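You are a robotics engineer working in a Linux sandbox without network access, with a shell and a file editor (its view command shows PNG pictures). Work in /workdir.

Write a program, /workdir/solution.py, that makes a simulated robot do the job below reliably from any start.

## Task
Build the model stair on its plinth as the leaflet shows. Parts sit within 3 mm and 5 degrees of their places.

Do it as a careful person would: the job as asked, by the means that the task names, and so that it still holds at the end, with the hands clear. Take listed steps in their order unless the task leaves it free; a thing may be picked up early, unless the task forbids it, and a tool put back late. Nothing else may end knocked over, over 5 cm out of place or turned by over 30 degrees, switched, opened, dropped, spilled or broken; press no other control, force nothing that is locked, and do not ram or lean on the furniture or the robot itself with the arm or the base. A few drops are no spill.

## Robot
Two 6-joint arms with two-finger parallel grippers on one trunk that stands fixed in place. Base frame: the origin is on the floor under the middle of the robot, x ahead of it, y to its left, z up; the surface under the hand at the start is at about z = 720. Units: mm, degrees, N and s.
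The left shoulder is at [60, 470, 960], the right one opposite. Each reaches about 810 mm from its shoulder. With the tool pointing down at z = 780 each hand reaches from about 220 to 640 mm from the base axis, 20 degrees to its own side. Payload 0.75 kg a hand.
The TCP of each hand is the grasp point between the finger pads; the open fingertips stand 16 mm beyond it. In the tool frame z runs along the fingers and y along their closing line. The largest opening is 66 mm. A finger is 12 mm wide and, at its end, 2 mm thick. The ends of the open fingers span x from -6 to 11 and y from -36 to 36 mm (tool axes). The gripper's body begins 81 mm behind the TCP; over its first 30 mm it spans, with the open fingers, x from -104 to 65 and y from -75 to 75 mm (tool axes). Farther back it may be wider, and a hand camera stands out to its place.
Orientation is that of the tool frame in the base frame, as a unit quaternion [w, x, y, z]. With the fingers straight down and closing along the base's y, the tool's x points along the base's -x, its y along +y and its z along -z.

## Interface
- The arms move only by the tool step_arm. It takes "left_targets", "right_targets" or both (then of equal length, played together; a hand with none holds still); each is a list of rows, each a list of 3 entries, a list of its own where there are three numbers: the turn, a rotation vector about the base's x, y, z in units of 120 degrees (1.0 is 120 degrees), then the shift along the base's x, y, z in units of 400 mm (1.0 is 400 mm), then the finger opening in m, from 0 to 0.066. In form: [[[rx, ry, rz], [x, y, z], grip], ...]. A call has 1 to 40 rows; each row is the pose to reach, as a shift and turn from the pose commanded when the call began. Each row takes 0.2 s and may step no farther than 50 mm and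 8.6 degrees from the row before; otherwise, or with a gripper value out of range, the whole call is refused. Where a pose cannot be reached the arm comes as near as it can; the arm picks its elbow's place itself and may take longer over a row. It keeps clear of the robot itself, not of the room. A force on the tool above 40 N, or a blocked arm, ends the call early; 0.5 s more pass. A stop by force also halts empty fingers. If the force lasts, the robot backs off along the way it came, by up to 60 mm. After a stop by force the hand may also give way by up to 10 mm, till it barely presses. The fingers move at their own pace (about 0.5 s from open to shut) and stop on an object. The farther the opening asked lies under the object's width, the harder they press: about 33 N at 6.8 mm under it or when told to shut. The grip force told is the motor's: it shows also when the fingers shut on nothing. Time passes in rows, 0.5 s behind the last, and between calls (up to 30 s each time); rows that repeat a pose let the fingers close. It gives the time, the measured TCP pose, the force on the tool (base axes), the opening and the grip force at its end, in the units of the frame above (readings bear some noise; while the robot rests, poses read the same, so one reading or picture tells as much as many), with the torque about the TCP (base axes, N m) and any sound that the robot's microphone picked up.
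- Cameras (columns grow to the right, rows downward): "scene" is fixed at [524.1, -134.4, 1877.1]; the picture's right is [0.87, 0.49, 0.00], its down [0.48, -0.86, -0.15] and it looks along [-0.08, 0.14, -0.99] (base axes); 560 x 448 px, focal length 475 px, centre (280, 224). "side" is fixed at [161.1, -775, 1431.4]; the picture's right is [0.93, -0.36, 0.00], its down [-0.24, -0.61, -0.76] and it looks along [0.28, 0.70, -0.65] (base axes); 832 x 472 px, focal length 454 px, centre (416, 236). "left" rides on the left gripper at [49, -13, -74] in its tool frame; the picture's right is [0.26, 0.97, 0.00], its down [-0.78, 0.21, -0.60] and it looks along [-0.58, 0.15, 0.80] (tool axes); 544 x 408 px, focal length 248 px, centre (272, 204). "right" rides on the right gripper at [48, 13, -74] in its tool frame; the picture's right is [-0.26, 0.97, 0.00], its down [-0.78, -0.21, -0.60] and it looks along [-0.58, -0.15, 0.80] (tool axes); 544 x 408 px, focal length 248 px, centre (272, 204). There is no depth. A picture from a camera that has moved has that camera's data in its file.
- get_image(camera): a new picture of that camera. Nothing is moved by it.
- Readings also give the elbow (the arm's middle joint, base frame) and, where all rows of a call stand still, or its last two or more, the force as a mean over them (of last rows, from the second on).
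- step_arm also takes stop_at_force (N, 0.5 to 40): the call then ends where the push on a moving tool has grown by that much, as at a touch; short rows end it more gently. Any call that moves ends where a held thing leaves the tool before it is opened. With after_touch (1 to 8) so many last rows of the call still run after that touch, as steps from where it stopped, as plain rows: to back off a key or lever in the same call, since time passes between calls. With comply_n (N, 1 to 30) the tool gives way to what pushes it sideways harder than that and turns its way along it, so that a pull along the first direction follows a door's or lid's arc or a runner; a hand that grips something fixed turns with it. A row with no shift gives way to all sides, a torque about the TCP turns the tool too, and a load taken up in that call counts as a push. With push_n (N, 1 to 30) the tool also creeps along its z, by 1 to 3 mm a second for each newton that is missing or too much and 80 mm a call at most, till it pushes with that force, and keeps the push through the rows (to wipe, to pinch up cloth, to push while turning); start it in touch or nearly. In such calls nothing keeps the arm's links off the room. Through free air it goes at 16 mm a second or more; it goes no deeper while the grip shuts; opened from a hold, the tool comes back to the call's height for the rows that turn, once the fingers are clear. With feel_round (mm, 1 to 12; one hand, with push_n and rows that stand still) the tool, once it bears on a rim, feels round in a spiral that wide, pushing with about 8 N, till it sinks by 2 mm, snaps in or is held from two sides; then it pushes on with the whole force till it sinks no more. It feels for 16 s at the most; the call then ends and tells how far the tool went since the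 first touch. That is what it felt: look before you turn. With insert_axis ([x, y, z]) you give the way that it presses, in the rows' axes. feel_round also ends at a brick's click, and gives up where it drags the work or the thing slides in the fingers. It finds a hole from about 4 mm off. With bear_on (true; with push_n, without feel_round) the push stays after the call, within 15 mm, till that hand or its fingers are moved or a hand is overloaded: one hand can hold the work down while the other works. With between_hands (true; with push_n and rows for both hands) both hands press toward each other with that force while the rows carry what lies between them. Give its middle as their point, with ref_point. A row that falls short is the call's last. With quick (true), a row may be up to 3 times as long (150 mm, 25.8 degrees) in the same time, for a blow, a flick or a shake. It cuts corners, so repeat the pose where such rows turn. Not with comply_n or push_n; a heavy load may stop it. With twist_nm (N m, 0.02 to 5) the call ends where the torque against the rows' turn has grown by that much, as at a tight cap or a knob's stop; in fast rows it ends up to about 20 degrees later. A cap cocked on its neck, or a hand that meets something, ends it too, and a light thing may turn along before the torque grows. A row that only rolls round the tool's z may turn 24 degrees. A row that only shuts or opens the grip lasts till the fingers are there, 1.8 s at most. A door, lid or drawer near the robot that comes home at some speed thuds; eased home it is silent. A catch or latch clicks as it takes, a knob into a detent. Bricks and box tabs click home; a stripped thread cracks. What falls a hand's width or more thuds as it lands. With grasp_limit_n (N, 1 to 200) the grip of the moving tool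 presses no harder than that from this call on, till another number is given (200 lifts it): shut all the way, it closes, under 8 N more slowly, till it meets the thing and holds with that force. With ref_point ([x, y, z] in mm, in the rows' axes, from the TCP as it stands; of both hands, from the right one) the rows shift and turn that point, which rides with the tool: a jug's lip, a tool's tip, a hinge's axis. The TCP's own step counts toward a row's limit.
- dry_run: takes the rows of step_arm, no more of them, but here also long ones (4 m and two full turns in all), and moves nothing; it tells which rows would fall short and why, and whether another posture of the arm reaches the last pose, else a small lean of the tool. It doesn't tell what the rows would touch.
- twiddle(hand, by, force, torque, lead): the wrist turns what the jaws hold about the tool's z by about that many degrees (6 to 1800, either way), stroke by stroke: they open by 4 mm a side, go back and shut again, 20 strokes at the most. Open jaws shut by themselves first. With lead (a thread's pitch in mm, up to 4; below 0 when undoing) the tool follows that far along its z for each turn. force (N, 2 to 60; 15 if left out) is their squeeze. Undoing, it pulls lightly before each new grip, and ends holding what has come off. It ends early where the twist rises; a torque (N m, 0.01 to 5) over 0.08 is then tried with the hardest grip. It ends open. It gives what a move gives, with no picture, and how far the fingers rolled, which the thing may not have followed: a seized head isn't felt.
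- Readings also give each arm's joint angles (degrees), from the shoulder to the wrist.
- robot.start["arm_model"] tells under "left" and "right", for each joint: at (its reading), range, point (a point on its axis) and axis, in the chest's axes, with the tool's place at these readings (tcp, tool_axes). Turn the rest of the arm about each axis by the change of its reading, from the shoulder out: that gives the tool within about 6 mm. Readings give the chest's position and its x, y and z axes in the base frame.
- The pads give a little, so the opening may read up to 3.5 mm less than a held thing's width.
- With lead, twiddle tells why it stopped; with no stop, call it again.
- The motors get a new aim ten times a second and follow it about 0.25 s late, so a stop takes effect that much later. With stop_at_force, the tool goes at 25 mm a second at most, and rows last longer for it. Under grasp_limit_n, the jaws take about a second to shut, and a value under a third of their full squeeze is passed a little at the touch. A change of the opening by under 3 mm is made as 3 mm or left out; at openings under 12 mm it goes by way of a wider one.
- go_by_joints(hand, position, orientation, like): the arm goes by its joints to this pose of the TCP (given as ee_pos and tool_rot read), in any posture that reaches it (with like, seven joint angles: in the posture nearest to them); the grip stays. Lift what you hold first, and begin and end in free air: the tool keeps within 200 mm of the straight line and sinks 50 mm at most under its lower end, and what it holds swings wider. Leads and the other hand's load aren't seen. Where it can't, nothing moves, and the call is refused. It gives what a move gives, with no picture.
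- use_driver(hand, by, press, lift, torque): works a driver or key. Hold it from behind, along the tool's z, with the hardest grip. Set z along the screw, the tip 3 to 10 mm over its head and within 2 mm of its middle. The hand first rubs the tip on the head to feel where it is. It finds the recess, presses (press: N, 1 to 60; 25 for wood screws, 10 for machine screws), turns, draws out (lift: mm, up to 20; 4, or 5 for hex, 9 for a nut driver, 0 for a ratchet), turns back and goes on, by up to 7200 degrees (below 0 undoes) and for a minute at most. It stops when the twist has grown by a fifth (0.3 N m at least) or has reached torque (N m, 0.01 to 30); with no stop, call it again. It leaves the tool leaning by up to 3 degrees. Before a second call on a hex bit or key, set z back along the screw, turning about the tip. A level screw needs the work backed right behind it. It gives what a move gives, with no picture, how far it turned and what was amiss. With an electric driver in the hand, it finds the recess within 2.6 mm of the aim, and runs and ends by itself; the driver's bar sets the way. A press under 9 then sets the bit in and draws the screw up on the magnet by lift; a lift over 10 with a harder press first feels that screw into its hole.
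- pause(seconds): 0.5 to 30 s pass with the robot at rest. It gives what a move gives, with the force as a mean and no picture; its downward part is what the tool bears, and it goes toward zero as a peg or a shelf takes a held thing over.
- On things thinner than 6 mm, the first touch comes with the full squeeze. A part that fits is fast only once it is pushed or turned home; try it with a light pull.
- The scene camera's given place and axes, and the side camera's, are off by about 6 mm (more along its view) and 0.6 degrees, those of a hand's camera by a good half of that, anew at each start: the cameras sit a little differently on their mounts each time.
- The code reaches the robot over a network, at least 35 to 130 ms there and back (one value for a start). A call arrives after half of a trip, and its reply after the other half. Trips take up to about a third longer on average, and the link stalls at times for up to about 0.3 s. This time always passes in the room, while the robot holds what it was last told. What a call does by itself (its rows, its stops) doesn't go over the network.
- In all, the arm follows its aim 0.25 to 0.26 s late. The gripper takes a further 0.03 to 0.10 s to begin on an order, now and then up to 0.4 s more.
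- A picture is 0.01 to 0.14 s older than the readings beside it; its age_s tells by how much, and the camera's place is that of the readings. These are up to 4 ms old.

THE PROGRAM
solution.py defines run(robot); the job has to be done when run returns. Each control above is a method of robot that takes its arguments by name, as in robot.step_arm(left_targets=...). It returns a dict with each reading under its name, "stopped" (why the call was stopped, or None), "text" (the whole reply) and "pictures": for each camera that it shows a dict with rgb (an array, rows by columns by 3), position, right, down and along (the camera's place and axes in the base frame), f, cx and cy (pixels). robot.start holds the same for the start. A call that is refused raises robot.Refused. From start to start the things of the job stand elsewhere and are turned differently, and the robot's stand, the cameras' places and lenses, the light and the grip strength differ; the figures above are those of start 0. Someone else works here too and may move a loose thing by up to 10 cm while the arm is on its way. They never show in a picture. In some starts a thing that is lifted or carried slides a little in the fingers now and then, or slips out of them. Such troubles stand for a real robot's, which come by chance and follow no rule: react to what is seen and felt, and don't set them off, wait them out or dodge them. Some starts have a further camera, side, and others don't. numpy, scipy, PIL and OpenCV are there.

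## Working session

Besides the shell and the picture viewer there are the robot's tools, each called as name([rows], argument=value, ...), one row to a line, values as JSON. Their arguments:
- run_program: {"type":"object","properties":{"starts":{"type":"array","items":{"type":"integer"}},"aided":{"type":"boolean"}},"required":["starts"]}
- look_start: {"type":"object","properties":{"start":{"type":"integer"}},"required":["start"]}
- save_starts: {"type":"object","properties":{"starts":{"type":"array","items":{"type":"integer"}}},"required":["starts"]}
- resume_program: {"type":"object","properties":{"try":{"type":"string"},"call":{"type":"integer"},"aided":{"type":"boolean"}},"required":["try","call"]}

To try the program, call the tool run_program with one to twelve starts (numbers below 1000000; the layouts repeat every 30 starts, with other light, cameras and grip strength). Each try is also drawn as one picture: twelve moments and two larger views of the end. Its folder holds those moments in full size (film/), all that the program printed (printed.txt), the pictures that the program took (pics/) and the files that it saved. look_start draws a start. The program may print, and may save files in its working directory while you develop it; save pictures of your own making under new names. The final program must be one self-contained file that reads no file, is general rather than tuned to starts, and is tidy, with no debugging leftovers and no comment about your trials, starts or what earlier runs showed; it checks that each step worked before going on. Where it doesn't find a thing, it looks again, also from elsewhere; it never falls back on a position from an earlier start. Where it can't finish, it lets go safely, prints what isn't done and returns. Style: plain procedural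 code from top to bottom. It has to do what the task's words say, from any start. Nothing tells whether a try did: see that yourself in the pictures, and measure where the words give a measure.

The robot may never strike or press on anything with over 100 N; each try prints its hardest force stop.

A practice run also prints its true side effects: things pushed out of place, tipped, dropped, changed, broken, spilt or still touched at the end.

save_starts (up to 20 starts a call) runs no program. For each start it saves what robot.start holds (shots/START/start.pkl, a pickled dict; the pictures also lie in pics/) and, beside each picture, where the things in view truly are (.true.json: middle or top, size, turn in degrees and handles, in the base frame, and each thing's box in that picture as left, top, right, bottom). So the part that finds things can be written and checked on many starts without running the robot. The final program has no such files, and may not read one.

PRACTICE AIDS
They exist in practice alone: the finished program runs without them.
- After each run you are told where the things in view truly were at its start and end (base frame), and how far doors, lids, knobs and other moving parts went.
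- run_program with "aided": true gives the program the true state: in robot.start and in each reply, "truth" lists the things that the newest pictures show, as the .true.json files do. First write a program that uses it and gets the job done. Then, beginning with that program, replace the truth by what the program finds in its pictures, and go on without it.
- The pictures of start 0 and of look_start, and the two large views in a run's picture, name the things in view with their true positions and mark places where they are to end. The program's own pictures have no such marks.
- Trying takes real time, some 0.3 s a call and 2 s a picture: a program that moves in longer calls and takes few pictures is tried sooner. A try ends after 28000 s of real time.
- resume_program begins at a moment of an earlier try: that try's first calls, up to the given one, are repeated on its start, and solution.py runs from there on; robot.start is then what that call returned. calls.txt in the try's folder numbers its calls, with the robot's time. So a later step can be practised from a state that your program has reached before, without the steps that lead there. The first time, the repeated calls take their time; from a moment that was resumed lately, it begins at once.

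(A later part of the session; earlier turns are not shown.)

```bash
cd /workdir; cat src/c_kit.py src/d_see.py
```

```text
# ---------------------------------------------------------------- the kit
# The bench frame has its origin on the bench top under the middle of the flight; the stair rises toward -y.

GOING, RISE = 44, 30
PITCH = np.degrees(np.arctan2(RISE, GOING))
STEPS = range(4)


def plinth_shape():
    grooves = [(x - 7.15, x + 7.15, -88.1, 88.3, 12, 99) for x in (-42, 42)] + [(-42, 42, 78.7, 85.3, 14, 99)]
    base = blocks([(-72, 72, -157, 138, 0, 21.8)], WALNUT, grooves + [(34.85, 49.15, 101.85, 116.15, 5, 99)])
    walls = blocks([(-49.3, 49.3, -144.2, -88.1, 21.8, 134.2)], WHITE, [(-34.6, 34.6, -91.1, 0, 0, 999)])
    top = blocks([(-57, 57, -148, -88.5, 134.2, 141.8)], OAK,
                 [(-35, 35, -91.1, 0, 0, 999), (34.85, 49.15, -112.15, -97.85, 0, 999)])
    return shape(base + walls + top)


def string_shape(side):
    fronts, tops = [88 - GOING * k for k in STEPS], [32 + RISE * k for k in STEPS]
    slot = (2.1, 9) if side < 0 else (-9, -2.1)
    board = blocks([(-7.1, 7.1, y - GOING, y, 0, z) for y, z in zip(fronts, tops)], WHITE,
                   [(*slot, y - 9.15, y - 3.05, z - RISE, 999) for y, z in zip(fronts, tops)])
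    dowels = [(0, y - 33.2, [(z, 2.4), (z + 4.8, 2.4), (z + 7.2, 1.4)], OAK) for y, z in zip(fronts, tops)]
    return shape(board, dowels, [(0, y - 19.7, z, 3.1) for y, z in zip(fronts, tops) if side > 0])


def tread_shape():
    board = blocks([(-57, 57, -24, 26.1, -4, 4), (-34.3, 34.3, -26.5, -24, -4, 4)], OAK)
    return shape(board, holes=[(x, y, z, r) for x, y, r in ((-42, -13.3, 2.7), (42, -13.3, 2.7), (42, 0.2, 3.9)) for z in (4, -4)])


def post_shape(height):
    return shape(blocks([(-9.9, 9.9, -9.9, 9.9, 0, height), (-6.9, 6.9, -6.9, 6.9, -16, 0)], OAK,
                        [(-4.4, 4.4, -20, 20, height - 33.5, 999)]))


def spindle_shape():
    profile = [(-20, 1.9), (-17, 2.9), (0, 2.9), (0, 5.9), (20.5, 5.9), (22, 5.3), (24.5, 5.7), (29.5, 4.8), (38, 6),
               (71, 4.2), (74.5, 5.4), (79, 4.5), (88, 4.3), (88, 3), (101, 3), (104, 1.8)]
    return shape([], [(0, 0, profile, WHITE)], step=2)


def rail_shape():
    """The handrail as it lies on the bench, its lower end toward +y."""
    level, slope = spin(EX, PITCH), np.tan(np.radians(PITCH))
    section = [(side * x, z) for side in (1, -1) for x, z in ((7.9, 0), (7.9, 12.5), (4, 17))]
    bar = hull([(x, end * 116.9 - z * slope, z) for x, z in section for end in (1, -1)], OAK)
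    lower = hull(carry(frame((0, 116.9, 0)) @ level, corners_of(-4, 4, -1, 9, 1.7, 13.2)), OAK)
    upper = hull(carry(frame((0, -116.9, 0)) @ level, corners_of(-4, 4, -8.5, 1, 6.7, 19.3)), OAK)
    return shape([bar, lower, upper], step=2)


def cap_shape():
    base = hull(corners_of(-14.4, 14.4, -14.4, 14.4, 0, 10.4) + corners_of(-10.5, 10.5, -10.5, 10.5, 14, 14), OAK)
    ball = [(24.1 + 9.5 * np.sin(a), 9.5 * np.cos(a)) for a in np.radians(np.linspace(-62, 85, 11))]
    return shape([base], [(0, 0, [(14, 4.5)] + ball, OAK)], step=1.5)


PLINTH = plinth_shape()
RACKS = [shape(blocks([box], BOARD)) for box in (
    (-18, 78, -413, -205, 0, 15.6), (-52, 52, 190, 342, 0, 11.8), (-197, -129, 95, 439, 0, 7.8),
    (-128, -92, -374, -214, 0, 23.7), (-183, -67, -451, -407, 0, 21.7))]
BENCH_TOP = shape(blocks([(-275, 410, -600, 600, -200, 0)], BENCH), step=200)
LEAFLET = shape([hull([(x, y, z) for y in (-210, 210) for x, z in ((0, 0), (150, 260), (200, 0))], PAPER)], step=8)
PAD = 3.4


def kind_of(form, stuff, pinches, turns, rests, ways, feet, step=10):
    """A kind of part with all the grasps on it.

    A pinch is (point, closing axis, width, how far the fingertips pass the point, cost); turns are those about z that
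    leave the part the same, rests the turns in which it can lie. A way is (cost, poses) and leads into the part's place;
    its last but one pose is just short of touching. Feet are the points that have to meet the stair."""
    grasps, facts, ring = [], [], spin(EY, np.arange(0, 360, step))[:, None] @ spin(EZ, np.array([0, 180]))
    throat = np.linspace((PAD, 0, -10), (PAD, 0, -80), 15)
    for point, closing, width, beyond, cost in pinches:
        across = frame(point, np.array([np.roll(closing, -1), closing, np.roll(closing, 1)]).T)
        T = across @ ring.reshape(-1, 4, 4) @ frame((-PAD, 0, beyond - 16))
        buried = (depth_in(form, carry(T, throat).reshape(-1, 3)) > 0).reshape(len(T), -1).sum(1)
        T, buried = T[buried < 8], buried[buried < 8]
        free = room(carry(T, np.vstack([finger_points(width + 4)] + list(PALM_SKINS.values()))), 0, [(form, np.eye(4))], 2)
        grasps += list(T[free > 0.5])
        facts += [(width, cost + 0.4 * count) for count in buried[free > 0.5]]
    turns, middle = spin(EZ, np.arange(turns) * 360 / turns), (form['low'] + form['high']) / 2
    rests = frame(R=turn(np.array(rests))) @ frame(-middle)
    rests = frame(np.outer(carry(rests, form['corners'])[..., 2].min(1), -EZ)) @ rests
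    widths, costs = np.tile(np.transpose(facts), len(turns))
    return dict(form=form, stuff=stuff, skin=skin_of(form, 7), grasps=(turns[:, None] @ grasps).reshape(-1, 4, 4),
                widths=widths, costs=costs, families=len(grasps), turns=turns, feet=np.array(feet, float),
                rests=rests, ways=ways, middle=middle)


def way_down(*offsets):
    """Poses at (y, z) from a part's place, and that place."""
    return [frame((0, y, z)) for y, z in offsets + ((0, 0),)]


def string_kind(side):
    spots = [(70, 20), (50, 20), (25, 50), (5, 50), (-15, 80), (-34, 80), (-56, 110), (-74, 110), (-20, 60), (-58, 90),
             (-74, 60), (-74, 14), (-25, 14), (25, 14)]
    pinches = [((0, y, z), EX, 14.2, 4, abs(y + 21) / 35) for y, z in spots] + [((0, -66, z), EY, 44, 3, 2) for z in (114, 117)]
    tipped = [frame((0, 88, 0)) @ pose @ spin(EX, -5.5) @ frame((0, -88, 0)) for pose in way_down((8, 40), (0, 14))]
    return kind_of(string_shape(side), WHITE, pinches, 1, [(0, 0, 0), (0, 90, 0), (0, -90, 0), (90, 0, 0)],
                   [(0, way_down((12, 40), (1, 14))), (4, tipped)], [(0, 88, 0), (0, -88, 0)])


def riser_kind():
    pinches = [((x, 0, z), EY, 5.6, 4, abs(x) / 30 + (z > 9) / 2) for x in (-28, -14, 0, 14, 28) for z in (8, 11, -8)]
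    pinches += [((x, 0, 0), EZ, 30, 1.2, 1) for x in (-30, 0, 30)]
    return kind_of(shape(blocks([(-39.5, 39.5, -2.8, 2.8, -15, 15)], WHITE), step=2), WHITE, pinches, 2,
                   [(0, 0, 0), (90, 0, 0)], [(0, way_down((4, 50), (0, 33)))], [(-39.5, 0, -15), (39.5, 0, -15)])


def tread_kind():
    pinches = [((side * x, 1, z), EY, 50.1, 3.5, 1 + z / 2) for x, z in ((55, 0), (56.2, 0), (57.4, 0), (55.5, 2), (57, 2))
               for side in (1, -1)]
    pinches += [((x, -0.2, 0), EY, 52.6, beyond, (beyond < 4) / 2) for x in (-22, 0, 22) for beyond in (2.5, 6)]
    pinches += [((x, y, 0), EZ, 8, 4, 1.5) for x, y in ((-48, 8), (48, 8), (0, 18), (0, -18))]
    straight = way_down((12, 36), (4, 14), (0, 10))
    ways = [(0, straight)] + [(drop / 2, straight[:-1] + [frame(drop * EZ)]) for drop in (4.6, 6)]
    return kind_of(tread_shape(), OAK, pinches, 1, [(0, 0, 0), (0, 180, 0)], ways,
                   [(-42, -13.3, -4), (42, -13.3, -4)])


def post_kind(height):
    pinches = [((0, 0, z), axis, 19.8, 5, abs(z - 60) / 60) for z in (14, 40, 65, height - 46) for axis in (EX, EY)]
    pinches += [((0, 0, height - 16), EX, 19.8, 5, 1)]
    return kind_of(post_shape(height), OAK, pinches, 2, [(0, 0, 0), (90, 0, 0), (0, 90, 0)],
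                   [(0, way_down((0, 42), (0, 19)))], [(0, 0, -16), (0, 0, 0)])


def spindle_kind():
    pinches = [((0, 0, z), EY, width, 4, abs(z - 35) / 80) for z, width in ((9, 12), (36, 12), (58, 10), (78, 9.5))]
    return kind_of(spindle_shape(), WHITE, pinches, 18, [(90, 0, 0)], [(0, way_down((0, 45), (0, 23)))],
                   [(0, 0, -20), (0, 0, 0)], 15)


def rail_kind():
    pinches = [((0, y, z), axis, width, 4, abs(y) / 50) for y in np.arange(-8, 9) * 13.4 - 2
               for z, axis, width in ((7, EX, 15.8), (8.5, EZ, 17))]
    ways = [(0, [spin(EX, PITCH) @ pose @ spin(EX, -PITCH) for pose in way_down((0, 70), (0, 46))])]
    return kind_of(rail_shape(), OAK, pinches, 1, [(0, 0, 0), (0, 90, 0), (0, -90, 0), (0, 180, 0)], ways,
                   [(0, 120, 0), (0, -120, 0)])


def cap_kind():
    pinches = [((x, 0, 5.2), EY, 28.8, 3, abs(x) / 20) for x in (-8, 0, 8)]
    pinches += [((0, 0, 24.1), EY, 19, 4, 2)]
    return kind_of(cap_shape(), OAK, pinches, 4, [(0, 0, 0), (105, 0, 0)], [(0, way_down((0, 34), (0, 10)))],
                   [(10, 10, 0), (-10, -10, 0)])


def parts_list():
    """The parts in the leaflet's order: each with its place, and with its place in a rack unless it lies loose."""
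    riser, tread, spindle, cap = riser_kind(), tread_kind(), spindle_kind(), cap_kind()
    rows = [('plain string', string_kind(-1), (-42, 0, 12), (0, -309, 6)),
            ('bored string', string_kind(1), (42, 0, 12), (60, -309, 6))]
    rows += [(f'riser {k + 1}', riser, (0, 81.9 - GOING * k, 29 + RISE * k), (0, 209 + 38 * k, 19)) for k in STEPS]
    rows += [(f'tread {k + 1}', tread, (0, 68.1 - GOING * k, 48 + RISE * k), None) for k in STEPS]
    rows += [('short post', post_kind(139.5), (42, 109, 22), (-158, -429, 22)),
             ('tall post', post_kind(157), (42, -105, 142), (-92, -429, 22))]
    rows += [(f'spindle {k + 1}', spindle, (42, 68.3 - GOING * k, 52 + RISE * k), (-110, -234 - 40 * k, 24)) for k in STEPS]
    rows += [('handrail', rail_kind(), (42, 2, 193.2), None), ('lower cap', cap, (42, 109, 155), None),
             ('upper cap', cap, (42, -105, 292.5), None)]
    return [dict(name=name, kind=kind, place=frame(place) @ spin(EX, -PITCH * (name == 'handrail')), holder=None,
                 T=None if rack is None else frame(rack), racked=rack is not None, done=False, rests=kind['rests'][:1],
                 last=np.array(rack or (-160, 0, 0)))
            for name, kind, place, rack in rows]
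# ---------------------------------------------------------------- matching shapes to pictures

# Brightness and redness (red less blue) of each stuff's upturned face.
TONES = np.array([(125, 3), (215, 0), (125, 90), (72, 42), (130, 50), (35, 12), (35, 0), (200, 0)], float)
REDNESS_WEIGHT = 1.3


def view_of(picture, camera):
    """A picture made ready for matching; camera is its believed frame."""
    rgb = picture['rgb'].astype(np.float32)
    tones = np.dstack([rgb.mean(2), REDNESS_WEIGHT * (rgb[..., 0] - rgb[..., 2])])
    return dict(rgb=picture['rgb'], tones=cv2.GaussianBlur(tones, (0, 0), 0.6), T=camera, f=picture['f'],
                centre=np.array([picture['cx'], picture['cy']]) - 0.5, extent=np.array(rgb.shape[1::-1]))


def project(view, points):
    q = (points - view['T'][:3, 3]) @ view['T'][:3, :3]
    depth = np.maximum(q[..., 2], 1e-3)
    return q[..., :2] / depth[..., None] * view['f'] + view['centre'], depth


def rays_of(view, pixels):
    flat = (np.asarray(pixels, float) - view['centre']) / view['f']
    return np.concatenate([flat, np.ones(flat.shape[:-1] + (1,))], -1) @ view['T'][:3, :3].T


def outline(form, T, eye):
    """Points and tangents on a body's edges and, as seen from eye, on the outlines of its round pieces."""
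    x, y, z, r, slope, stuff = form['rounds'].T
    o = carry(inverse(T), eye)
    cosine = (r + slope * (o[2] - z)) / (np.hypot(o[0] - x, o[1] - y) + 1e-9)
    points, tangents = [form['points']], [form['tangents']]
    inner, side = [np.where(form['rim'], HOLE, -1)], [np.cross(EZ, form['tangents'])]
    for sign in (1, -1):
        angle = np.arctan2(o[1] - y, o[0] - x) + sign * np.arccos(np.clip(cosine, -1, 1))
        c, s, seen = np.cos(angle), np.sin(angle), np.abs(cosine) < 0.97
        points.append(np.c_[x + r * c, y + r * s, z][seen])
        tangents.append(unit(np.c_[slope * c, slope * s, np.ones(len(c))])[seen])
        inner.append(stuff[seen].astype(int))
        side.append(unit(np.c_[-c, -s, slope])[seen])
    R = T[:3, :3].T
    return carry(T, np.vstack(points)), np.vstack(tangents) @ R, np.concatenate(inner), np.vstack(side) @ R


def sight(view, wanted, others, screens=(), spacing=4.0, limit=1000):
    """The edges of the wanted bodies that the view should show, each with the change of tone expected across it.

    Others may hide them; screens are bodies known only roughly, near which nothing is taken."""
    eye, bodies = view['T'][:3, 3], list(wanted) + list(others)
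    points, tangents, inner, side = map(np.concatenate, zip(*(outline(form, T, eye) for form, T in wanted)))
    pixels, depth = project(view, points)
    along = project(view, points + 0.5 * tangents)[0] - pixels
    inside = (pixels > 5).all(1) & (pixels < view['extent'] - 6).all(1)
    keep = np.flatnonzero((depth > 25) & inside & (size(along) * depth > 0.125 * view['f']))
    keep = keep[thinned(np.c_[pixels[keep], spacing * np.abs(unit(along[keep])), depth[keep]], spacing)]
    keep = keep[cast(bodies, eye, points[keep] - eye)[0] > 1 - 0.35 / depth[keep]]
    keep = keep[np.linspace(0, len(keep) - 1, min(len(keep), 2 * limit)).astype(int)]
    for offset in ((0, 0), (5, 0), (-5, 0), (0, 5), (0, -5)) if screens else ():
        keep = keep[cast(screens, eye, rays_of(view, pixels[keep] + offset))[0] > depth[keep] + 12]
    points, tangents, inner, side, pixels, depth = (a[keep] for a in (points, tangents, inner, side, pixels, depth))
    across = unit(along[keep])[:, ::-1] * [-1, 1]
    inward = np.sign(((project(view, points + 0.3 * side)[0] - pixels) * across).sum(1))
    sides = []
    for sign in (-1, 1):
        reach, stuff, normal = cast(bodies + list(screens), eye, rays_of(view, pixels + sign * 0.7 * across))
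        own = (inner >= 0) & (inward == sign)
        stuff[own], normal[own], reach[own] = inner[own], EX, depth[own]
        sides.append((stuff, normal, TONES[stuff] * (0.68 + 0.32 * np.maximum(normal[:, 2:], -0.5)), reach))
    (stuff_a, normal_a, tone_a, reach_a), (stuff_b, normal_b, tone_b, reach_b) = sides
    change = (tone_b - tone_a) * [1, REDNESS_WEIGHT]
    sure = (stuff_a != stuff_b) & (size(change) > 0.15 * (tone_a[:, 0] + tone_b[:, 0]))
    change = np.where(sure[:, None], change, (tone_a + tone_b) * [1, REDNESS_WEIGHT])
    keep = (stuff_a != stuff_b) | ((normal_a * normal_b).sum(1) < 0.9) | (np.abs(reach_b - reach_a) > 0.03 * depth)
    keep = np.flatnonzero(keep)
    keep = keep[thinned(np.c_[pixels[keep], spacing * np.abs(across[keep]), spacing * sure[keep]], spacing)]
    keep = keep[np.linspace(0, len(keep) - 1, min(len(keep), limit)).astype(int)]
    return dict(view=view, points=points[keep], tangents=tangents[keep], across=across[keep], sure=sure[keep],
                change=unit(change[keep]), weight=np.where(sure[keep], 1, 0.25), rim=inner[keep] == HOLE)


def some(edges, keep):
    return {key: value if key == 'view' else value[keep] for key, value in edges.items()}


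def strength_of(edges, steps):
    """How well changes of tone (edge by place by tone) agree with those expected: 0 to 1, and the contrast.

    Where both sides are of one stuff, only the brightness may change, either way."""
    bright, red = edges['change'].T[..., None]
    along, astray = steps[..., 0] * bright + steps[..., 1] * red, np.abs(steps[..., 1] * bright - steps[..., 0] * red)
    agree = np.maximum(np.where(edges['sure'][:, None], along, np.abs(along) - 1.5 * astray), 0)
    return agree ** 2 / (agree ** 2 + 0.12 ** 2), agree


def cross_sections(edges, M, reach):
    """The picture sampled across each edge once moved by M: pixels, directions, offsets, match and contrast."""
    view, points = edges['view'], carry(M, edges['points'])
    pixels = project(view, points)[0]
    along = unit(project(view, points + 0.5 * edges['tangents'] @ M[:3, :3].T)[0] - pixels)
    across = along[:, ::-1] * [-1, 1]
    offsets = np.arange(-reach - 1, reach + 1.01, 0.5)
    tones = 0
    for slide in (-1.3, 0, 1.3):
        at = (pixels[:, None] + offsets[:, None] * across[:, None] + slide * along[:, None]).astype(np.float32)
        tones = tones + cv2.remap(view['tones'], at, None, cv2.INTER_LINEAR, borderMode=cv2.BORDER_REPLICATE) / 3
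    level = cv2.blur(tones[..., 0], (13, 1), borderType=cv2.BORDER_REPLICATE)[:, 2:-2, None]
    return (pixels, across, offsets[2:-2], *strength_of(edges, (tones[:, 4:] - tones[:, :-4]) / (level + 25)))


def peaks_of(offsets, match, contrast):
    """The local maxima of each cross-section: their exact offsets and their match (0 elsewhere)."""
    before, here, after = contrast[:, :-2], contrast[:, 1:-1], contrast[:, 2:]
    peak = (here > before) & (here >= after)
    shift = np.where(peak, 0.25 * (before - after) / np.minimum(before - 2 * here + after, -1e-9), 0)
    return offsets[1:-1] + shift, np.where(peak, match[:, 1:-1], 0)


def slopes_of(view, points, across, pivot):
    """How far points move along across (pixels) for each mm of shift and each degree of turn about pivot."""
    R = view['T'][:3, :3]
    q = (points - view['T'][:3, 3]) @ R
    q[:, 2] = np.maximum(q[:, 2], 5)
    pull = np.c_[across, -(across * q[:, :2]).sum(1) / q[:, 2]] * (view['f'] / q[:, 2:]) @ R.T
    return np.c_[pull, np.radians(np.cross(points - pivot, pull))]


def settle(sets, pivot, spread, start=np.zeros(6), widths=(2.0, 1.3, 0.8), mean=np.zeros(6)):
    """The rigid motion of the edges in sets that fits their pictures best.

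    spread is the covariance of that motion's shift and turn about pivot, beforehand, about mean.
    Gives the shift and turn, their covariance, and how well the edges match: 0 to 1."""
    x, belief, trust = start, np.linalg.inv(spread), np.concatenate([edges['weight'] for edges in sets])
    for width in widths:
        M, lines = motion(x, pivot), []
        for edges in sets:
            _, across, offsets, match, contrast = cross_sections(edges, M, np.ceil(2.5 * width + 1))
            slopes = slopes_of(edges['view'], carry(M, edges['points']), across, pivot + x[:3])
            lines.append((slopes, *peaks_of(offsets, match, contrast)))
        slopes, places, match = map(np.concatenate, zip(*lines))
        step = np.zeros(6)
        for _ in range(4):
            near = match * np.exp(-0.5 * ((places - (slopes @ step)[:, None]) / width) ** 2)
            weight = near.sum(1)
            aim = (near * places).sum(1) / (weight + 1e-9)
            weight = weight / (weight + 0.3) * trust ** min(0.7 * width, 2) / (2 * width) ** 2
            total = belief + slopes.T @ (slopes * weight[:, None])
            step = np.linalg.solve(total, slopes.T @ (weight * aim) - belief @ (x - mean))
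        x = np.r_[x[:3] + step[:3], turn_of(turn(step[3:]) @ turn(x[3:]))]
    return x, np.linalg.inv(total), near.max(1) @ trust / np.where(trust < 1, trust / 2, trust).sum()


def scan(edges, pivot, trials, blur):
    """A rough match, summed over the edges, for each of their trial shifts and turns."""
    view, total, scores = edges['view'], edges['weight'].sum(), []
    edges = some(edges, np.sort(np.argsort(np.arange(len(edges['weight'])) * 0.618 % 1 / edges['weight'])[:250]))
    soft = cv2.GaussianBlur(view['tones'], (0, 0), blur)
    field = np.dstack([cv2.Sobel(soft, -1, 1, 0), cv2.Sobel(soft, -1, 0, 1)]) * (0.2 * blur) / (soft[..., :1] + 25)
    for chunk in np.array_split(trials, len(trials) // 400 + 1):
        M = motion(chunk, pivot)
        pixels = project(view, carry(M, edges['points']))[0]
        along = unit(project(view, carry(M, edges['points'] + 0.5 * edges['tangents']))[0] - pixels)
        at = sampled(field, pixels)
        steps = at[..., 2:] * along[..., :1] - at[..., :2] * along[..., 1:]
        scores.append(np.average(strength_of(edges, steps.transpose(1, 0, 2))[0], 0, edges['weight']))
    return total * np.concatenate(scores)


def seek(sets, pivot, spread, trials=None):
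    """settle, where the edges may lie too far from their places for that alone: from the best of many trial motions."""
    root = np.linalg.cholesky(spread).T
    few = [(edges['view'], edges['points'][::len(edges['points']) // 12 + 1]) for edges in sets]
    span = np.sqrt(((spots_of(few, pivot, 0.1 * root) - spots_of(few, pivot, np.zeros(6))) ** 2).sum((0, 2)).mean()) * 10
    if span < 1.5:
        return settle(sets, pivot, spread)
    if trials is None:
        trials = CHANCE.normal(size=(int(min(3000, 30 * span ** 2)), 6)) @ root * 1.25
    for blur, count, width in ((min(5, 1 + span / 5), 24, 0.3), (min(3, 1 + span / 10), 10, 0.12), (1.5, 4, 0)):
        scores, places, best = sum(scan(edges, pivot, trials, blur) for edges in sets), spots_of(few, pivot, trials), []
        for _ in range(count):
            best.append(scores.argmax())
            scores[size(places - places[best[-1]]).mean(1) < 1.5 * blur] -= 1e4
        near = CHANCE.normal(size=(int(np.clip(5 * span, 12, 70)), 1, 6)) @ root * width * min(1, 25 / span)
        starts, trials = trials[best], np.vstack([trials[best], (trials[best] + near).reshape(-1, 6)])
    results = [settle(sets, pivot, spread, start, (4.0, 3.0, 2.0, 1.3, 0.8)) for start in [np.zeros(6), *starts]]
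    total = sum(edges['weight'].sum() for edges in sets)
    return max(results + [settle(sets, pivot, spread)], key=lambda r: total * r[2] - r[0] @ np.linalg.solve(spread, r[0]))


def spots_of(few, pivot, x):
    return np.concatenate([project(view, carry(motion(x, pivot), points))[0] for view, points in few], -2)


def sampled(field, pixels):
    return cv2.remap(field, np.clip(pixels, -9, 9999).astype(np.float32), None, cv2.INTER_LINEAR)


def grid(*spans):
    """Trial motions: every combination of six (half range, step) spans; 0 for one that stays fixed."""
    axes = [np.arange(-(s[0] // s[1]), s[0] // s[1] + 1) * s[1] if s else [0.0] for s in spans]
    return np.stack(np.meshgrid(*axes, indexing='ij'), -1).reshape(-1, 6)
```

```bash
cd /workdir; cat src/e_plan.py
```

```text
# ---------------------------------------------------------------- planning

PARK = np.array([0, -45, 130, 0, 80, 0.0])
STAND = shape(blocks([(-400, 187, -650, 650, 700, 835)] + [(-20, 140, y - 80, y + 80, 835, 900) for y in (-470, 470)],
                     BLACK), step=200)
BACK_OFF = (12, 28, 50)


def pose_of(world, part):
    return part['T'] if part['holder'] is None else tool(world['arms'][part['holder']]) @ part['T']


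def other_arm(world, arm):
    return world['arms']['left' if arm['name'] == 'right' else 'right']


def things(world, but=None):
    """The bodies in the room other than the arms, what they hold, and the part but."""
    loose = [part for part in world['parts'] if part is not but and part['holder'] is None and part['T'] is not None]
    return world['fixed'] + world['furniture'] + [(part['kind']['form'], part['T']) for part in loose]


def laden_bodies(world, arm):
    return arm_bodies(arm) + ([(arm['held']['kind']['form'], pose_of(world, arm['held']))] if arm['held'] else [])


def room_at(arm, q, opening, bodies, load=None, enough=30.0):
    """How far the arm keeps from bodies at each of the joint angles q; load is points in the tool frame."""
    T, (upper, fore) = tool_at(arm, q), limbs_at(arm, q)
    groups = [(carry(T, finger_points(opening)), 0), (carry(T, PALM_SKINS[arm['name']]), 5), (carry(fore, FORE_SKIN), 10),
              (carry(upper, UPPER_SKIN[UPPER_SKIN[:, 2] > 120]), 10)] + ([] if load is None else [(carry(T, load), 0)])
    least = np.full(len(q), float(enough))
    for points, radius in groups:
        live = least > -5
        if live.any():
            least[live] = np.minimum(least[live], room(points[live], radius, bodies, enough))
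    return least


def load_of(arm):
    return carry(arm['held']['T'], arm['held']['kind']['skin']) if arm['held'] else None


def inland(points):
    """How far points lie within the bench's edges."""
    return np.minimum(points - BENCH_TOP['low'], BENCH_TOP['high'] - points)[..., :2].min(-1)


def route(world, arm, goal):
    """Joint angles that lead to goal clear of all things and keep a load over the bench, or None."""
    bodies, load = things(world) + laden_bodies(world, other_arm(world, arm)), load_of(arm)
    ends = np.array([arm['q'], goal])
    spots, tight = tool_at(arm, ends), room_at(arm, ends, arm['width'], bodies, load)
    nodes = [ends] + [joints_for(arm, frame(up * EZ) @ spots @ frame(-back * EZ))
                      for up, back in ((35, 0), (0, 45), (80, 0), (50, 50), (150, 30), (0, 120), (230, 60))]
    mixed = ends[0] + CHANCE.uniform(-0.1, 1.1, (150, 6)) * (ends[1] - ends[0])
    nodes = np.vstack(nodes + [mixed + CHANCE.normal((0, -22, 0, 0, 0, 0), (12, 16, 20, 20, 18, 20), (150, 6)), PARK])
    nodes = nodes[(leeway(nodes) > 0) | (np.arange(len(nodes)) < 2)]

    def clear(q):
        T = tool_at(arm, q)
        far = size(T[:, None, :3, 3] - spots[:, :3, 3])
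        over_bench = True if load is None else inland(carry(T, load.mean(0))) > min(inland(carry(spots, load.mean(0))).min() - 10, 80)
        return over_bench & (room_at(arm, q, arm['width'], bodies, load) > np.minimum((tight - 1.5 + 0.22 * far).min(1), 22))

    lengths, checked = size((nodes[:, None] - nodes) * LEVERS) + 60, set()
    for attempt in range(250):
        before, way = dijkstra(lengths, indices=0, return_predecessors=True)[1], [1]
        while way[0] > 0:
            way.insert(0, before[way[0]])
        if way[0] < 0:
            return None
        for a, b in zip(way, way[1:]):
            if (a, b) not in checked:
                line = np.linspace(nodes[a], nodes[b], int(lengths[a, b] / 16) + 2)[1:]
                if not (clear(line[::-4]).all() and clear(line).all()):
                    lengths[a, b] = lengths[b, a] = np.inf
                    break
                checked.add((a, b))
        else:
            return nodes[way[1:]]
        if attempt == 0:
            lengths[2 + np.flatnonzero(~clear(nodes[2:]))] = np.inf


def opening_for(width, slack):
    return np.clip(width + slack, 14, WIDEST)


def stance_costs(world, arm, part, grasps, widths, poses, slack, leniency=0):
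    """For each grasp, the cost of holding the part through poses and of coming and going with open fingers at the last.

    With leniency the fingers may come that much nearer to things than they should."""
    bodies, held = things(world, part), poses[-1] @ grasps
    frames = [held] + [held @ frame(-back * EZ) for back in BACK_OFF[::-1]] + [pose @ grasps for pose in poses[:-1]]
    q = joints_for(arm, np.array(frames))
    free = leeway(q).min(0)
    live = np.flatnonzero((free > -leniency) & (np.abs(q - q[0]).max((0, 2)) < 45))
    least = np.full(len(grasps), 8.0)
    for k in range(len(q)):
        if len(live):
            opening = opening_for(widths[live], slack) if k <= len(BACK_OFF) else widths[live] + 2
            least[live] = np.minimum(least[live], room_at(arm, q[k, live], opening, bodies, enough=8.0))
            live = live[least[live] > 0.8 - leniency]
    upward = (held @ arm['mount'])[:, 2, 2]
    costs = np.full(len(grasps), np.inf)
    tight = 4 / np.maximum(least, 1) + 3 * np.maximum(1 - least, 0) - 0.5
    costs[live] = (tight + np.maximum(10 - free, 0) / 6 + 2 * np.maximum(upward + 0.55, 0))[live]
    return costs


def way_out(world, part):
    """Poses through which a part is lifted from where it stands, the highest first."""
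    rises = np.array([70, 50, 35, 25])
    free = room(carry(frame(np.outer(rises, EZ)) @ part['T'], part['kind']['skin']), 0, things(world, part), 14)
    top = rises[np.flatnonzero(free >= free.max() - 1)[-1]]
    return [frame(rise * EZ) @ part['T'] for rise in (top, 12, 0)]


def by_family(kind, costs):
    """For each grasp the least cost among those that the part's symmetry makes the same, and which of them has it."""
    table = costs.reshape(-1, kind['families'])
    best = table.argmin(0) * kind['families'] + np.arange(kind['families'])
    return np.tile(table.min(0), len(table)), np.tile(best, len(table))


def place_costs(world, arm, part, grasps, widths, leniency=0):
    """For each grasp the cost of setting the part into its place, and the way that is best for it."""
    table = [extra + stance_costs(world, arm, part, grasps, widths, [part['place'] @ pose for pose in poses], 7, leniency)
             for extra, poses in part['kind']['ways']]
    return np.min(table, 0), np.argmin(table, 0)


def pick_costs(world, arm, part, leniency):
    """For each grasp the cost of picking the part up with it."""
    kind = part['kind']
    return kind['costs'] + stance_costs(world, arm, part, kind['grasps'], kind['widths'], way_out(world, part),
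                                        10 - 1.7 * leniency, leniency)


def easiest_pick(world, part, leniency):
    """The hold with which a part is most easily picked up, and its cost."""
    arms, kind = list(world['arms'].values()), part['kind']
    costs = np.array([pick_costs(world, arm, part, leniency) for arm in arms])
    side, best = np.unravel_index(costs.argmin(), costs.shape)
    return (arms[side], kind['grasps'][best], kind['widths'][best], part['T']), costs.min()


def rough_apart(grasps, widths):
    """A guess at how far the two hands keep from each other, for each left grasp and each right one."""
    radii, balls = np.array([3, 7, 15] * 2 + [24, 24, 24, 28, 15, 30]), []
    for T, width in zip(grasps, widths):
        finger = np.array([(3, 3, 13), (2, 7, -4), (0, 16, -38)]) + np.multiply.outer(width, EY / 2)[:, None]
        palm = np.tile([(0, -52, -97), (0, 0, -97), (0, 52, -97), (-85, 0, -115), (55, 0, -81), (0, 0, -160)], (len(T), 1, 1))
        balls.append(carry(T, np.concatenate([finger, finger * (1, -1, 1), palm], 1)).astype(np.float32))
    return np.min([cdist(balls[0][:, i], balls[1][:, j]) - radii[i] - radii[j] for i in range(12) for j in range(12)], 0)


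def hands_apart(first, second):
    """How far two hands keep from each other when one of them comes or goes; each is (arm, grasp, width)."""
    least = 14
    for (arm, grasp, width), (other, take, span) in ((first, second), (second, first)):
        T = take @ frame(np.outer((0, 10, 20, 35, 50), -EZ))
        hand = hand_bodies(arm['name'], grasp, width)
        for points, radius in ((finger_points(span), 0), (finger_points(opening_for(span, 12)), 0), (PALM_SKINS[other['name']], 8)):
            least = min(least, room(carry(T, points), radius, hand, 14).min())
    return least


def meeting(world, giver, taker, part, grasp, take):
    """A pose of the part, low over the bench, at which one hand can pass it to the other; or None."""
    count = 6000
    spots = CHANCE.uniform((-190, -130, 60), (20, 130, 330), (count, 3)) + world['base'][1, 3] * EY
    poses = frame(spots, Rotation.from_quat(CHANCE.normal(size=(count, 4))).as_matrix()) @ frame(-part['kind']['middle'])
    q = np.array([joints_for(arm, poses @ T @ frame(-back * EZ)) for arm, T in ((giver, grasp), (taker, take))
                  for back in (0, BACK_OFF[-1])])
    free = leeway(q).min(0) - 2 * np.maximum(np.abs(q[::2] - q[1::2]).max((0, 2)) - 25, 0)
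    costs = np.maximum(20 - free, 0) / 6 + spots[:, 2] / 60 + size((q[0] - giver['q']) * LEVERS) / 600
    costs += 2 * np.maximum((poses @ take @ taker['mount'])[:, 2, 2] + 0.4, 0)
    best = [k for k in np.argsort(costs) if free[k] > 3][:60]
    if not best:
        return None
    bodies, skin = things(world, part), carry(inverse(grasp), part['kind']['skin'])
    least = np.min([room_at(arm, q[k, best], WIDEST, bodies, skin if k == 0 else None)
                    for k, arm in enumerate((giver, giver, taker, taker))], 0)
    for k in np.array(best)[least > 25]:
        limbs = arm_bodies(dict(giver, q=q[0, k]))[3:]
        if room_at(taker, q[2:, k], WIDEST, limbs).min() > 15 and room_at(
                giver, q[:2, k], WIDEST, arm_bodies(dict(taker, q=q[2, k]))[3:]).min() > 15:
            return poses[k]


def plan(world, part, leniency=0, whim=0):
    """The cheapest chain of holds that takes a part to its place, and its cost.

    A hold is (arm, grasp, width, the part's pose as it is taken); a part that is in a hand already begins with that.
    Whim is added to the costs at random, so that a new try goes about it differently."""
    kind, holds, firsts, lasts = part['kind'], [], [], []
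    grasps, widths, count = kind['grasps'], kind['widths'], len(kind['grasps'])
    for arm in world['arms'].values():
        last = by_family(kind, place_costs(world, arm, part, grasps, widths, leniency)[0])[0] + kind['costs']
        first = np.full(count, np.inf)
        if not part['holder']:
            costs = pick_costs(world, arm, part, leniency) + CHANCE.uniform(0, whim, count)
            best = by_family(kind, costs)[1]
            first[best] = costs[best]
        chosen = [np.argsort(first + last)[:5], CHANCE.permutation(count)[:120]]
        chosen += [np.argsort(costs + CHANCE.uniform(0, 4, count))[:min(200, (costs < np.inf).sum())] for costs in (first, last)]
        chosen = np.unique(np.concatenate(chosen))
        holds.append([(arm, grasps[k], widths[k], kind['costs'][k]) for k in chosen])
        firsts, lasts = firsts + list(first[chosen]), lasts + list(last[chosen])
        if arm['held'] is part:
            own = kind['turns'] @ inverse(part['T'])
            holds[-1].append((arm, own[0], part['width'], 0))
            firsts.append(0)
            lasts.append(place_costs(world, arm, part, own, np.full(len(own), part['width']), leniency + 2)[0].min())
    apart = rough_apart(*([np.array([hold[k] for hold in side]) for side in holds] for k in (1, 2)))
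    lefts, holds = len(holds[0]), holds[0] + holds[1]
    lengths, meetings = np.full((len(holds) + 2,) * 2, np.inf), {}
    lengths[:lefts, lefts:-2] = np.where(apart > 3, 5 + 20 / np.clip(apart, 3, 25), np.inf)
    lengths[:-2, :-2] = np.minimum(lengths, lengths.T)[:-2, :-2] + CHANCE.uniform(0, whim, len(holds)) + [hold[3] for hold in holds]
    lengths[-2, :-2], lengths[:-2, -1] = np.add(firsts, 0.01), np.add(lasts, 0.01)
    for _ in range(120):
        costs, before = dijkstra(lengths, indices=len(holds), return_predecessors=True)
        if costs[-1] == np.inf:
            break
        chain = [before[-1]]
        while before[chain[0]] < len(holds):
            chain.insert(0, before[chain[0]])
        for a, b in zip(chain, chain[1:]):
            if (a, b) not in meetings:
                fits = hands_apart(holds[a][:3], holds[b][:3]) > 3
                meetings[a, b] = meeting(world, holds[a][0], holds[b][0], part, holds[a][1], holds[b][1]) if fits else None
            if meetings[a, b] is None:
                lengths[a] += 0.1
                lengths[:, b] += 0.1
                lengths[a, b] = np.inf
                break
        else:
            poses = [part['T']] + [meetings[pair] for pair in zip(chain, chain[1:])]
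            return [holds[k][:3] + (pose,) for k, pose in zip(chain, poses)], costs[-1]
    return None, np.inf


def resting_place(world, part):
    """A free and handy spot on the bench where the held part can be laid down, or None."""
    arm, kind, count = world['arms'][part['holder']], part['kind'], 3000
    spots, grasp = CHANCE.uniform((-215, -400, 0), (-90, 400, 0), (count, 3)), inverse(part['T'])
    poses = frame(spots) @ spin(EZ, CHANCE.uniform(0, 360, count)) @ kind['rests'][CHANCE.integers(len(kind['rests']), size=count)]
    poses = poses[leeway(joints_for(arm, poses @ grasp)) > 0][:600]
    if len(poses):
        skins = carry(poses, kind['skin'][::3])
        free = np.minimum(room(skins, 0, [body for body in things(world) if body[0] is not BENCH_TOP], 60), inland(skins).min(1))
        costs = stance_costs(world, arm, part, np.tile(grasp, (len(poses), 1, 1)), np.full(len(poses), part['width']),
                             [frame(40 * EZ) @ poses, poses], 8, 2)
        costs += 150 / np.maximum(free, 0.01) + np.abs(poses[:, 1, 3] - world['base'][1, 3]) / 150 + 2 * (poses[:, 2, 2] < 0.9)
        if costs.min() < 50:
            return poses[costs.argmin()]


def viewpoints(world, arm, points, reach, part=None, crosswise=None, more=()):
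    """Joint angles from which the arm's camera has a good view of points, the best first.

    The part does not count as hiding them; the view should run across the line from crosswise; more are further bodies."""
    count, middle = 5000, points.mean(0)
    azimuth, slant, roll, far = CHANCE.uniform((0, 12, 0, reach[0]), (360, 72, 360, reach[1]), (count, 4)).T
    cameras = frame(middle) @ spin(EZ, azimuth) @ spin(EY, 180 - slant) @ spin(EZ, roll) @ frame(np.outer(far, -EZ)) @ spin(EX, -20)
    q, eyes = joints_for(arm, cameras @ inverse(arm['mount'])), cameras[:, :3, 3]
    costs = np.maximum(12 - leeway(q), 0) / 8 + size((q - arm['q']) * LEVERS) / 1500 + far / 100 + np.abs(slant - 45) / 60
    if crosswise is not None:
        costs += 3 * (unit(eyes - middle) @ unit(crosswise - middle)) ** 2
    best = np.flatnonzero(leeway(q) > 2)
    best = best[np.argsort(costs[best] + CHANCE.uniform(0, 1.5, len(best)))[:160]]
    other = other_arm(world, arm)
    around = things(world, part) + arm_bodies(other) + list(more)
    if len(best):
        best = best[room_at(arm, q[best], WIDEST, things(world) + laden_bodies(world, other) + list(more)) > 24][:60]
    for k in best:
        seen = (points - eyes[k]) @ cameras[k, :3, :3]
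        hidden = cast(around + hand_bodies(arm['name'], cameras[k] @ inverse(arm['mount']), WIDEST)[:2], eyes[k], points - eyes[k])
        shown = (np.abs(seen[:, :2]) < seen[:, 2:] * (1, 0.75)).all(1) & (hidden[0] > 1 - 2 / seen[:, 2])
        costs[k] += 6 * (1 - shown.mean())
    return list(q[best[np.argsort(costs[best])]])
```

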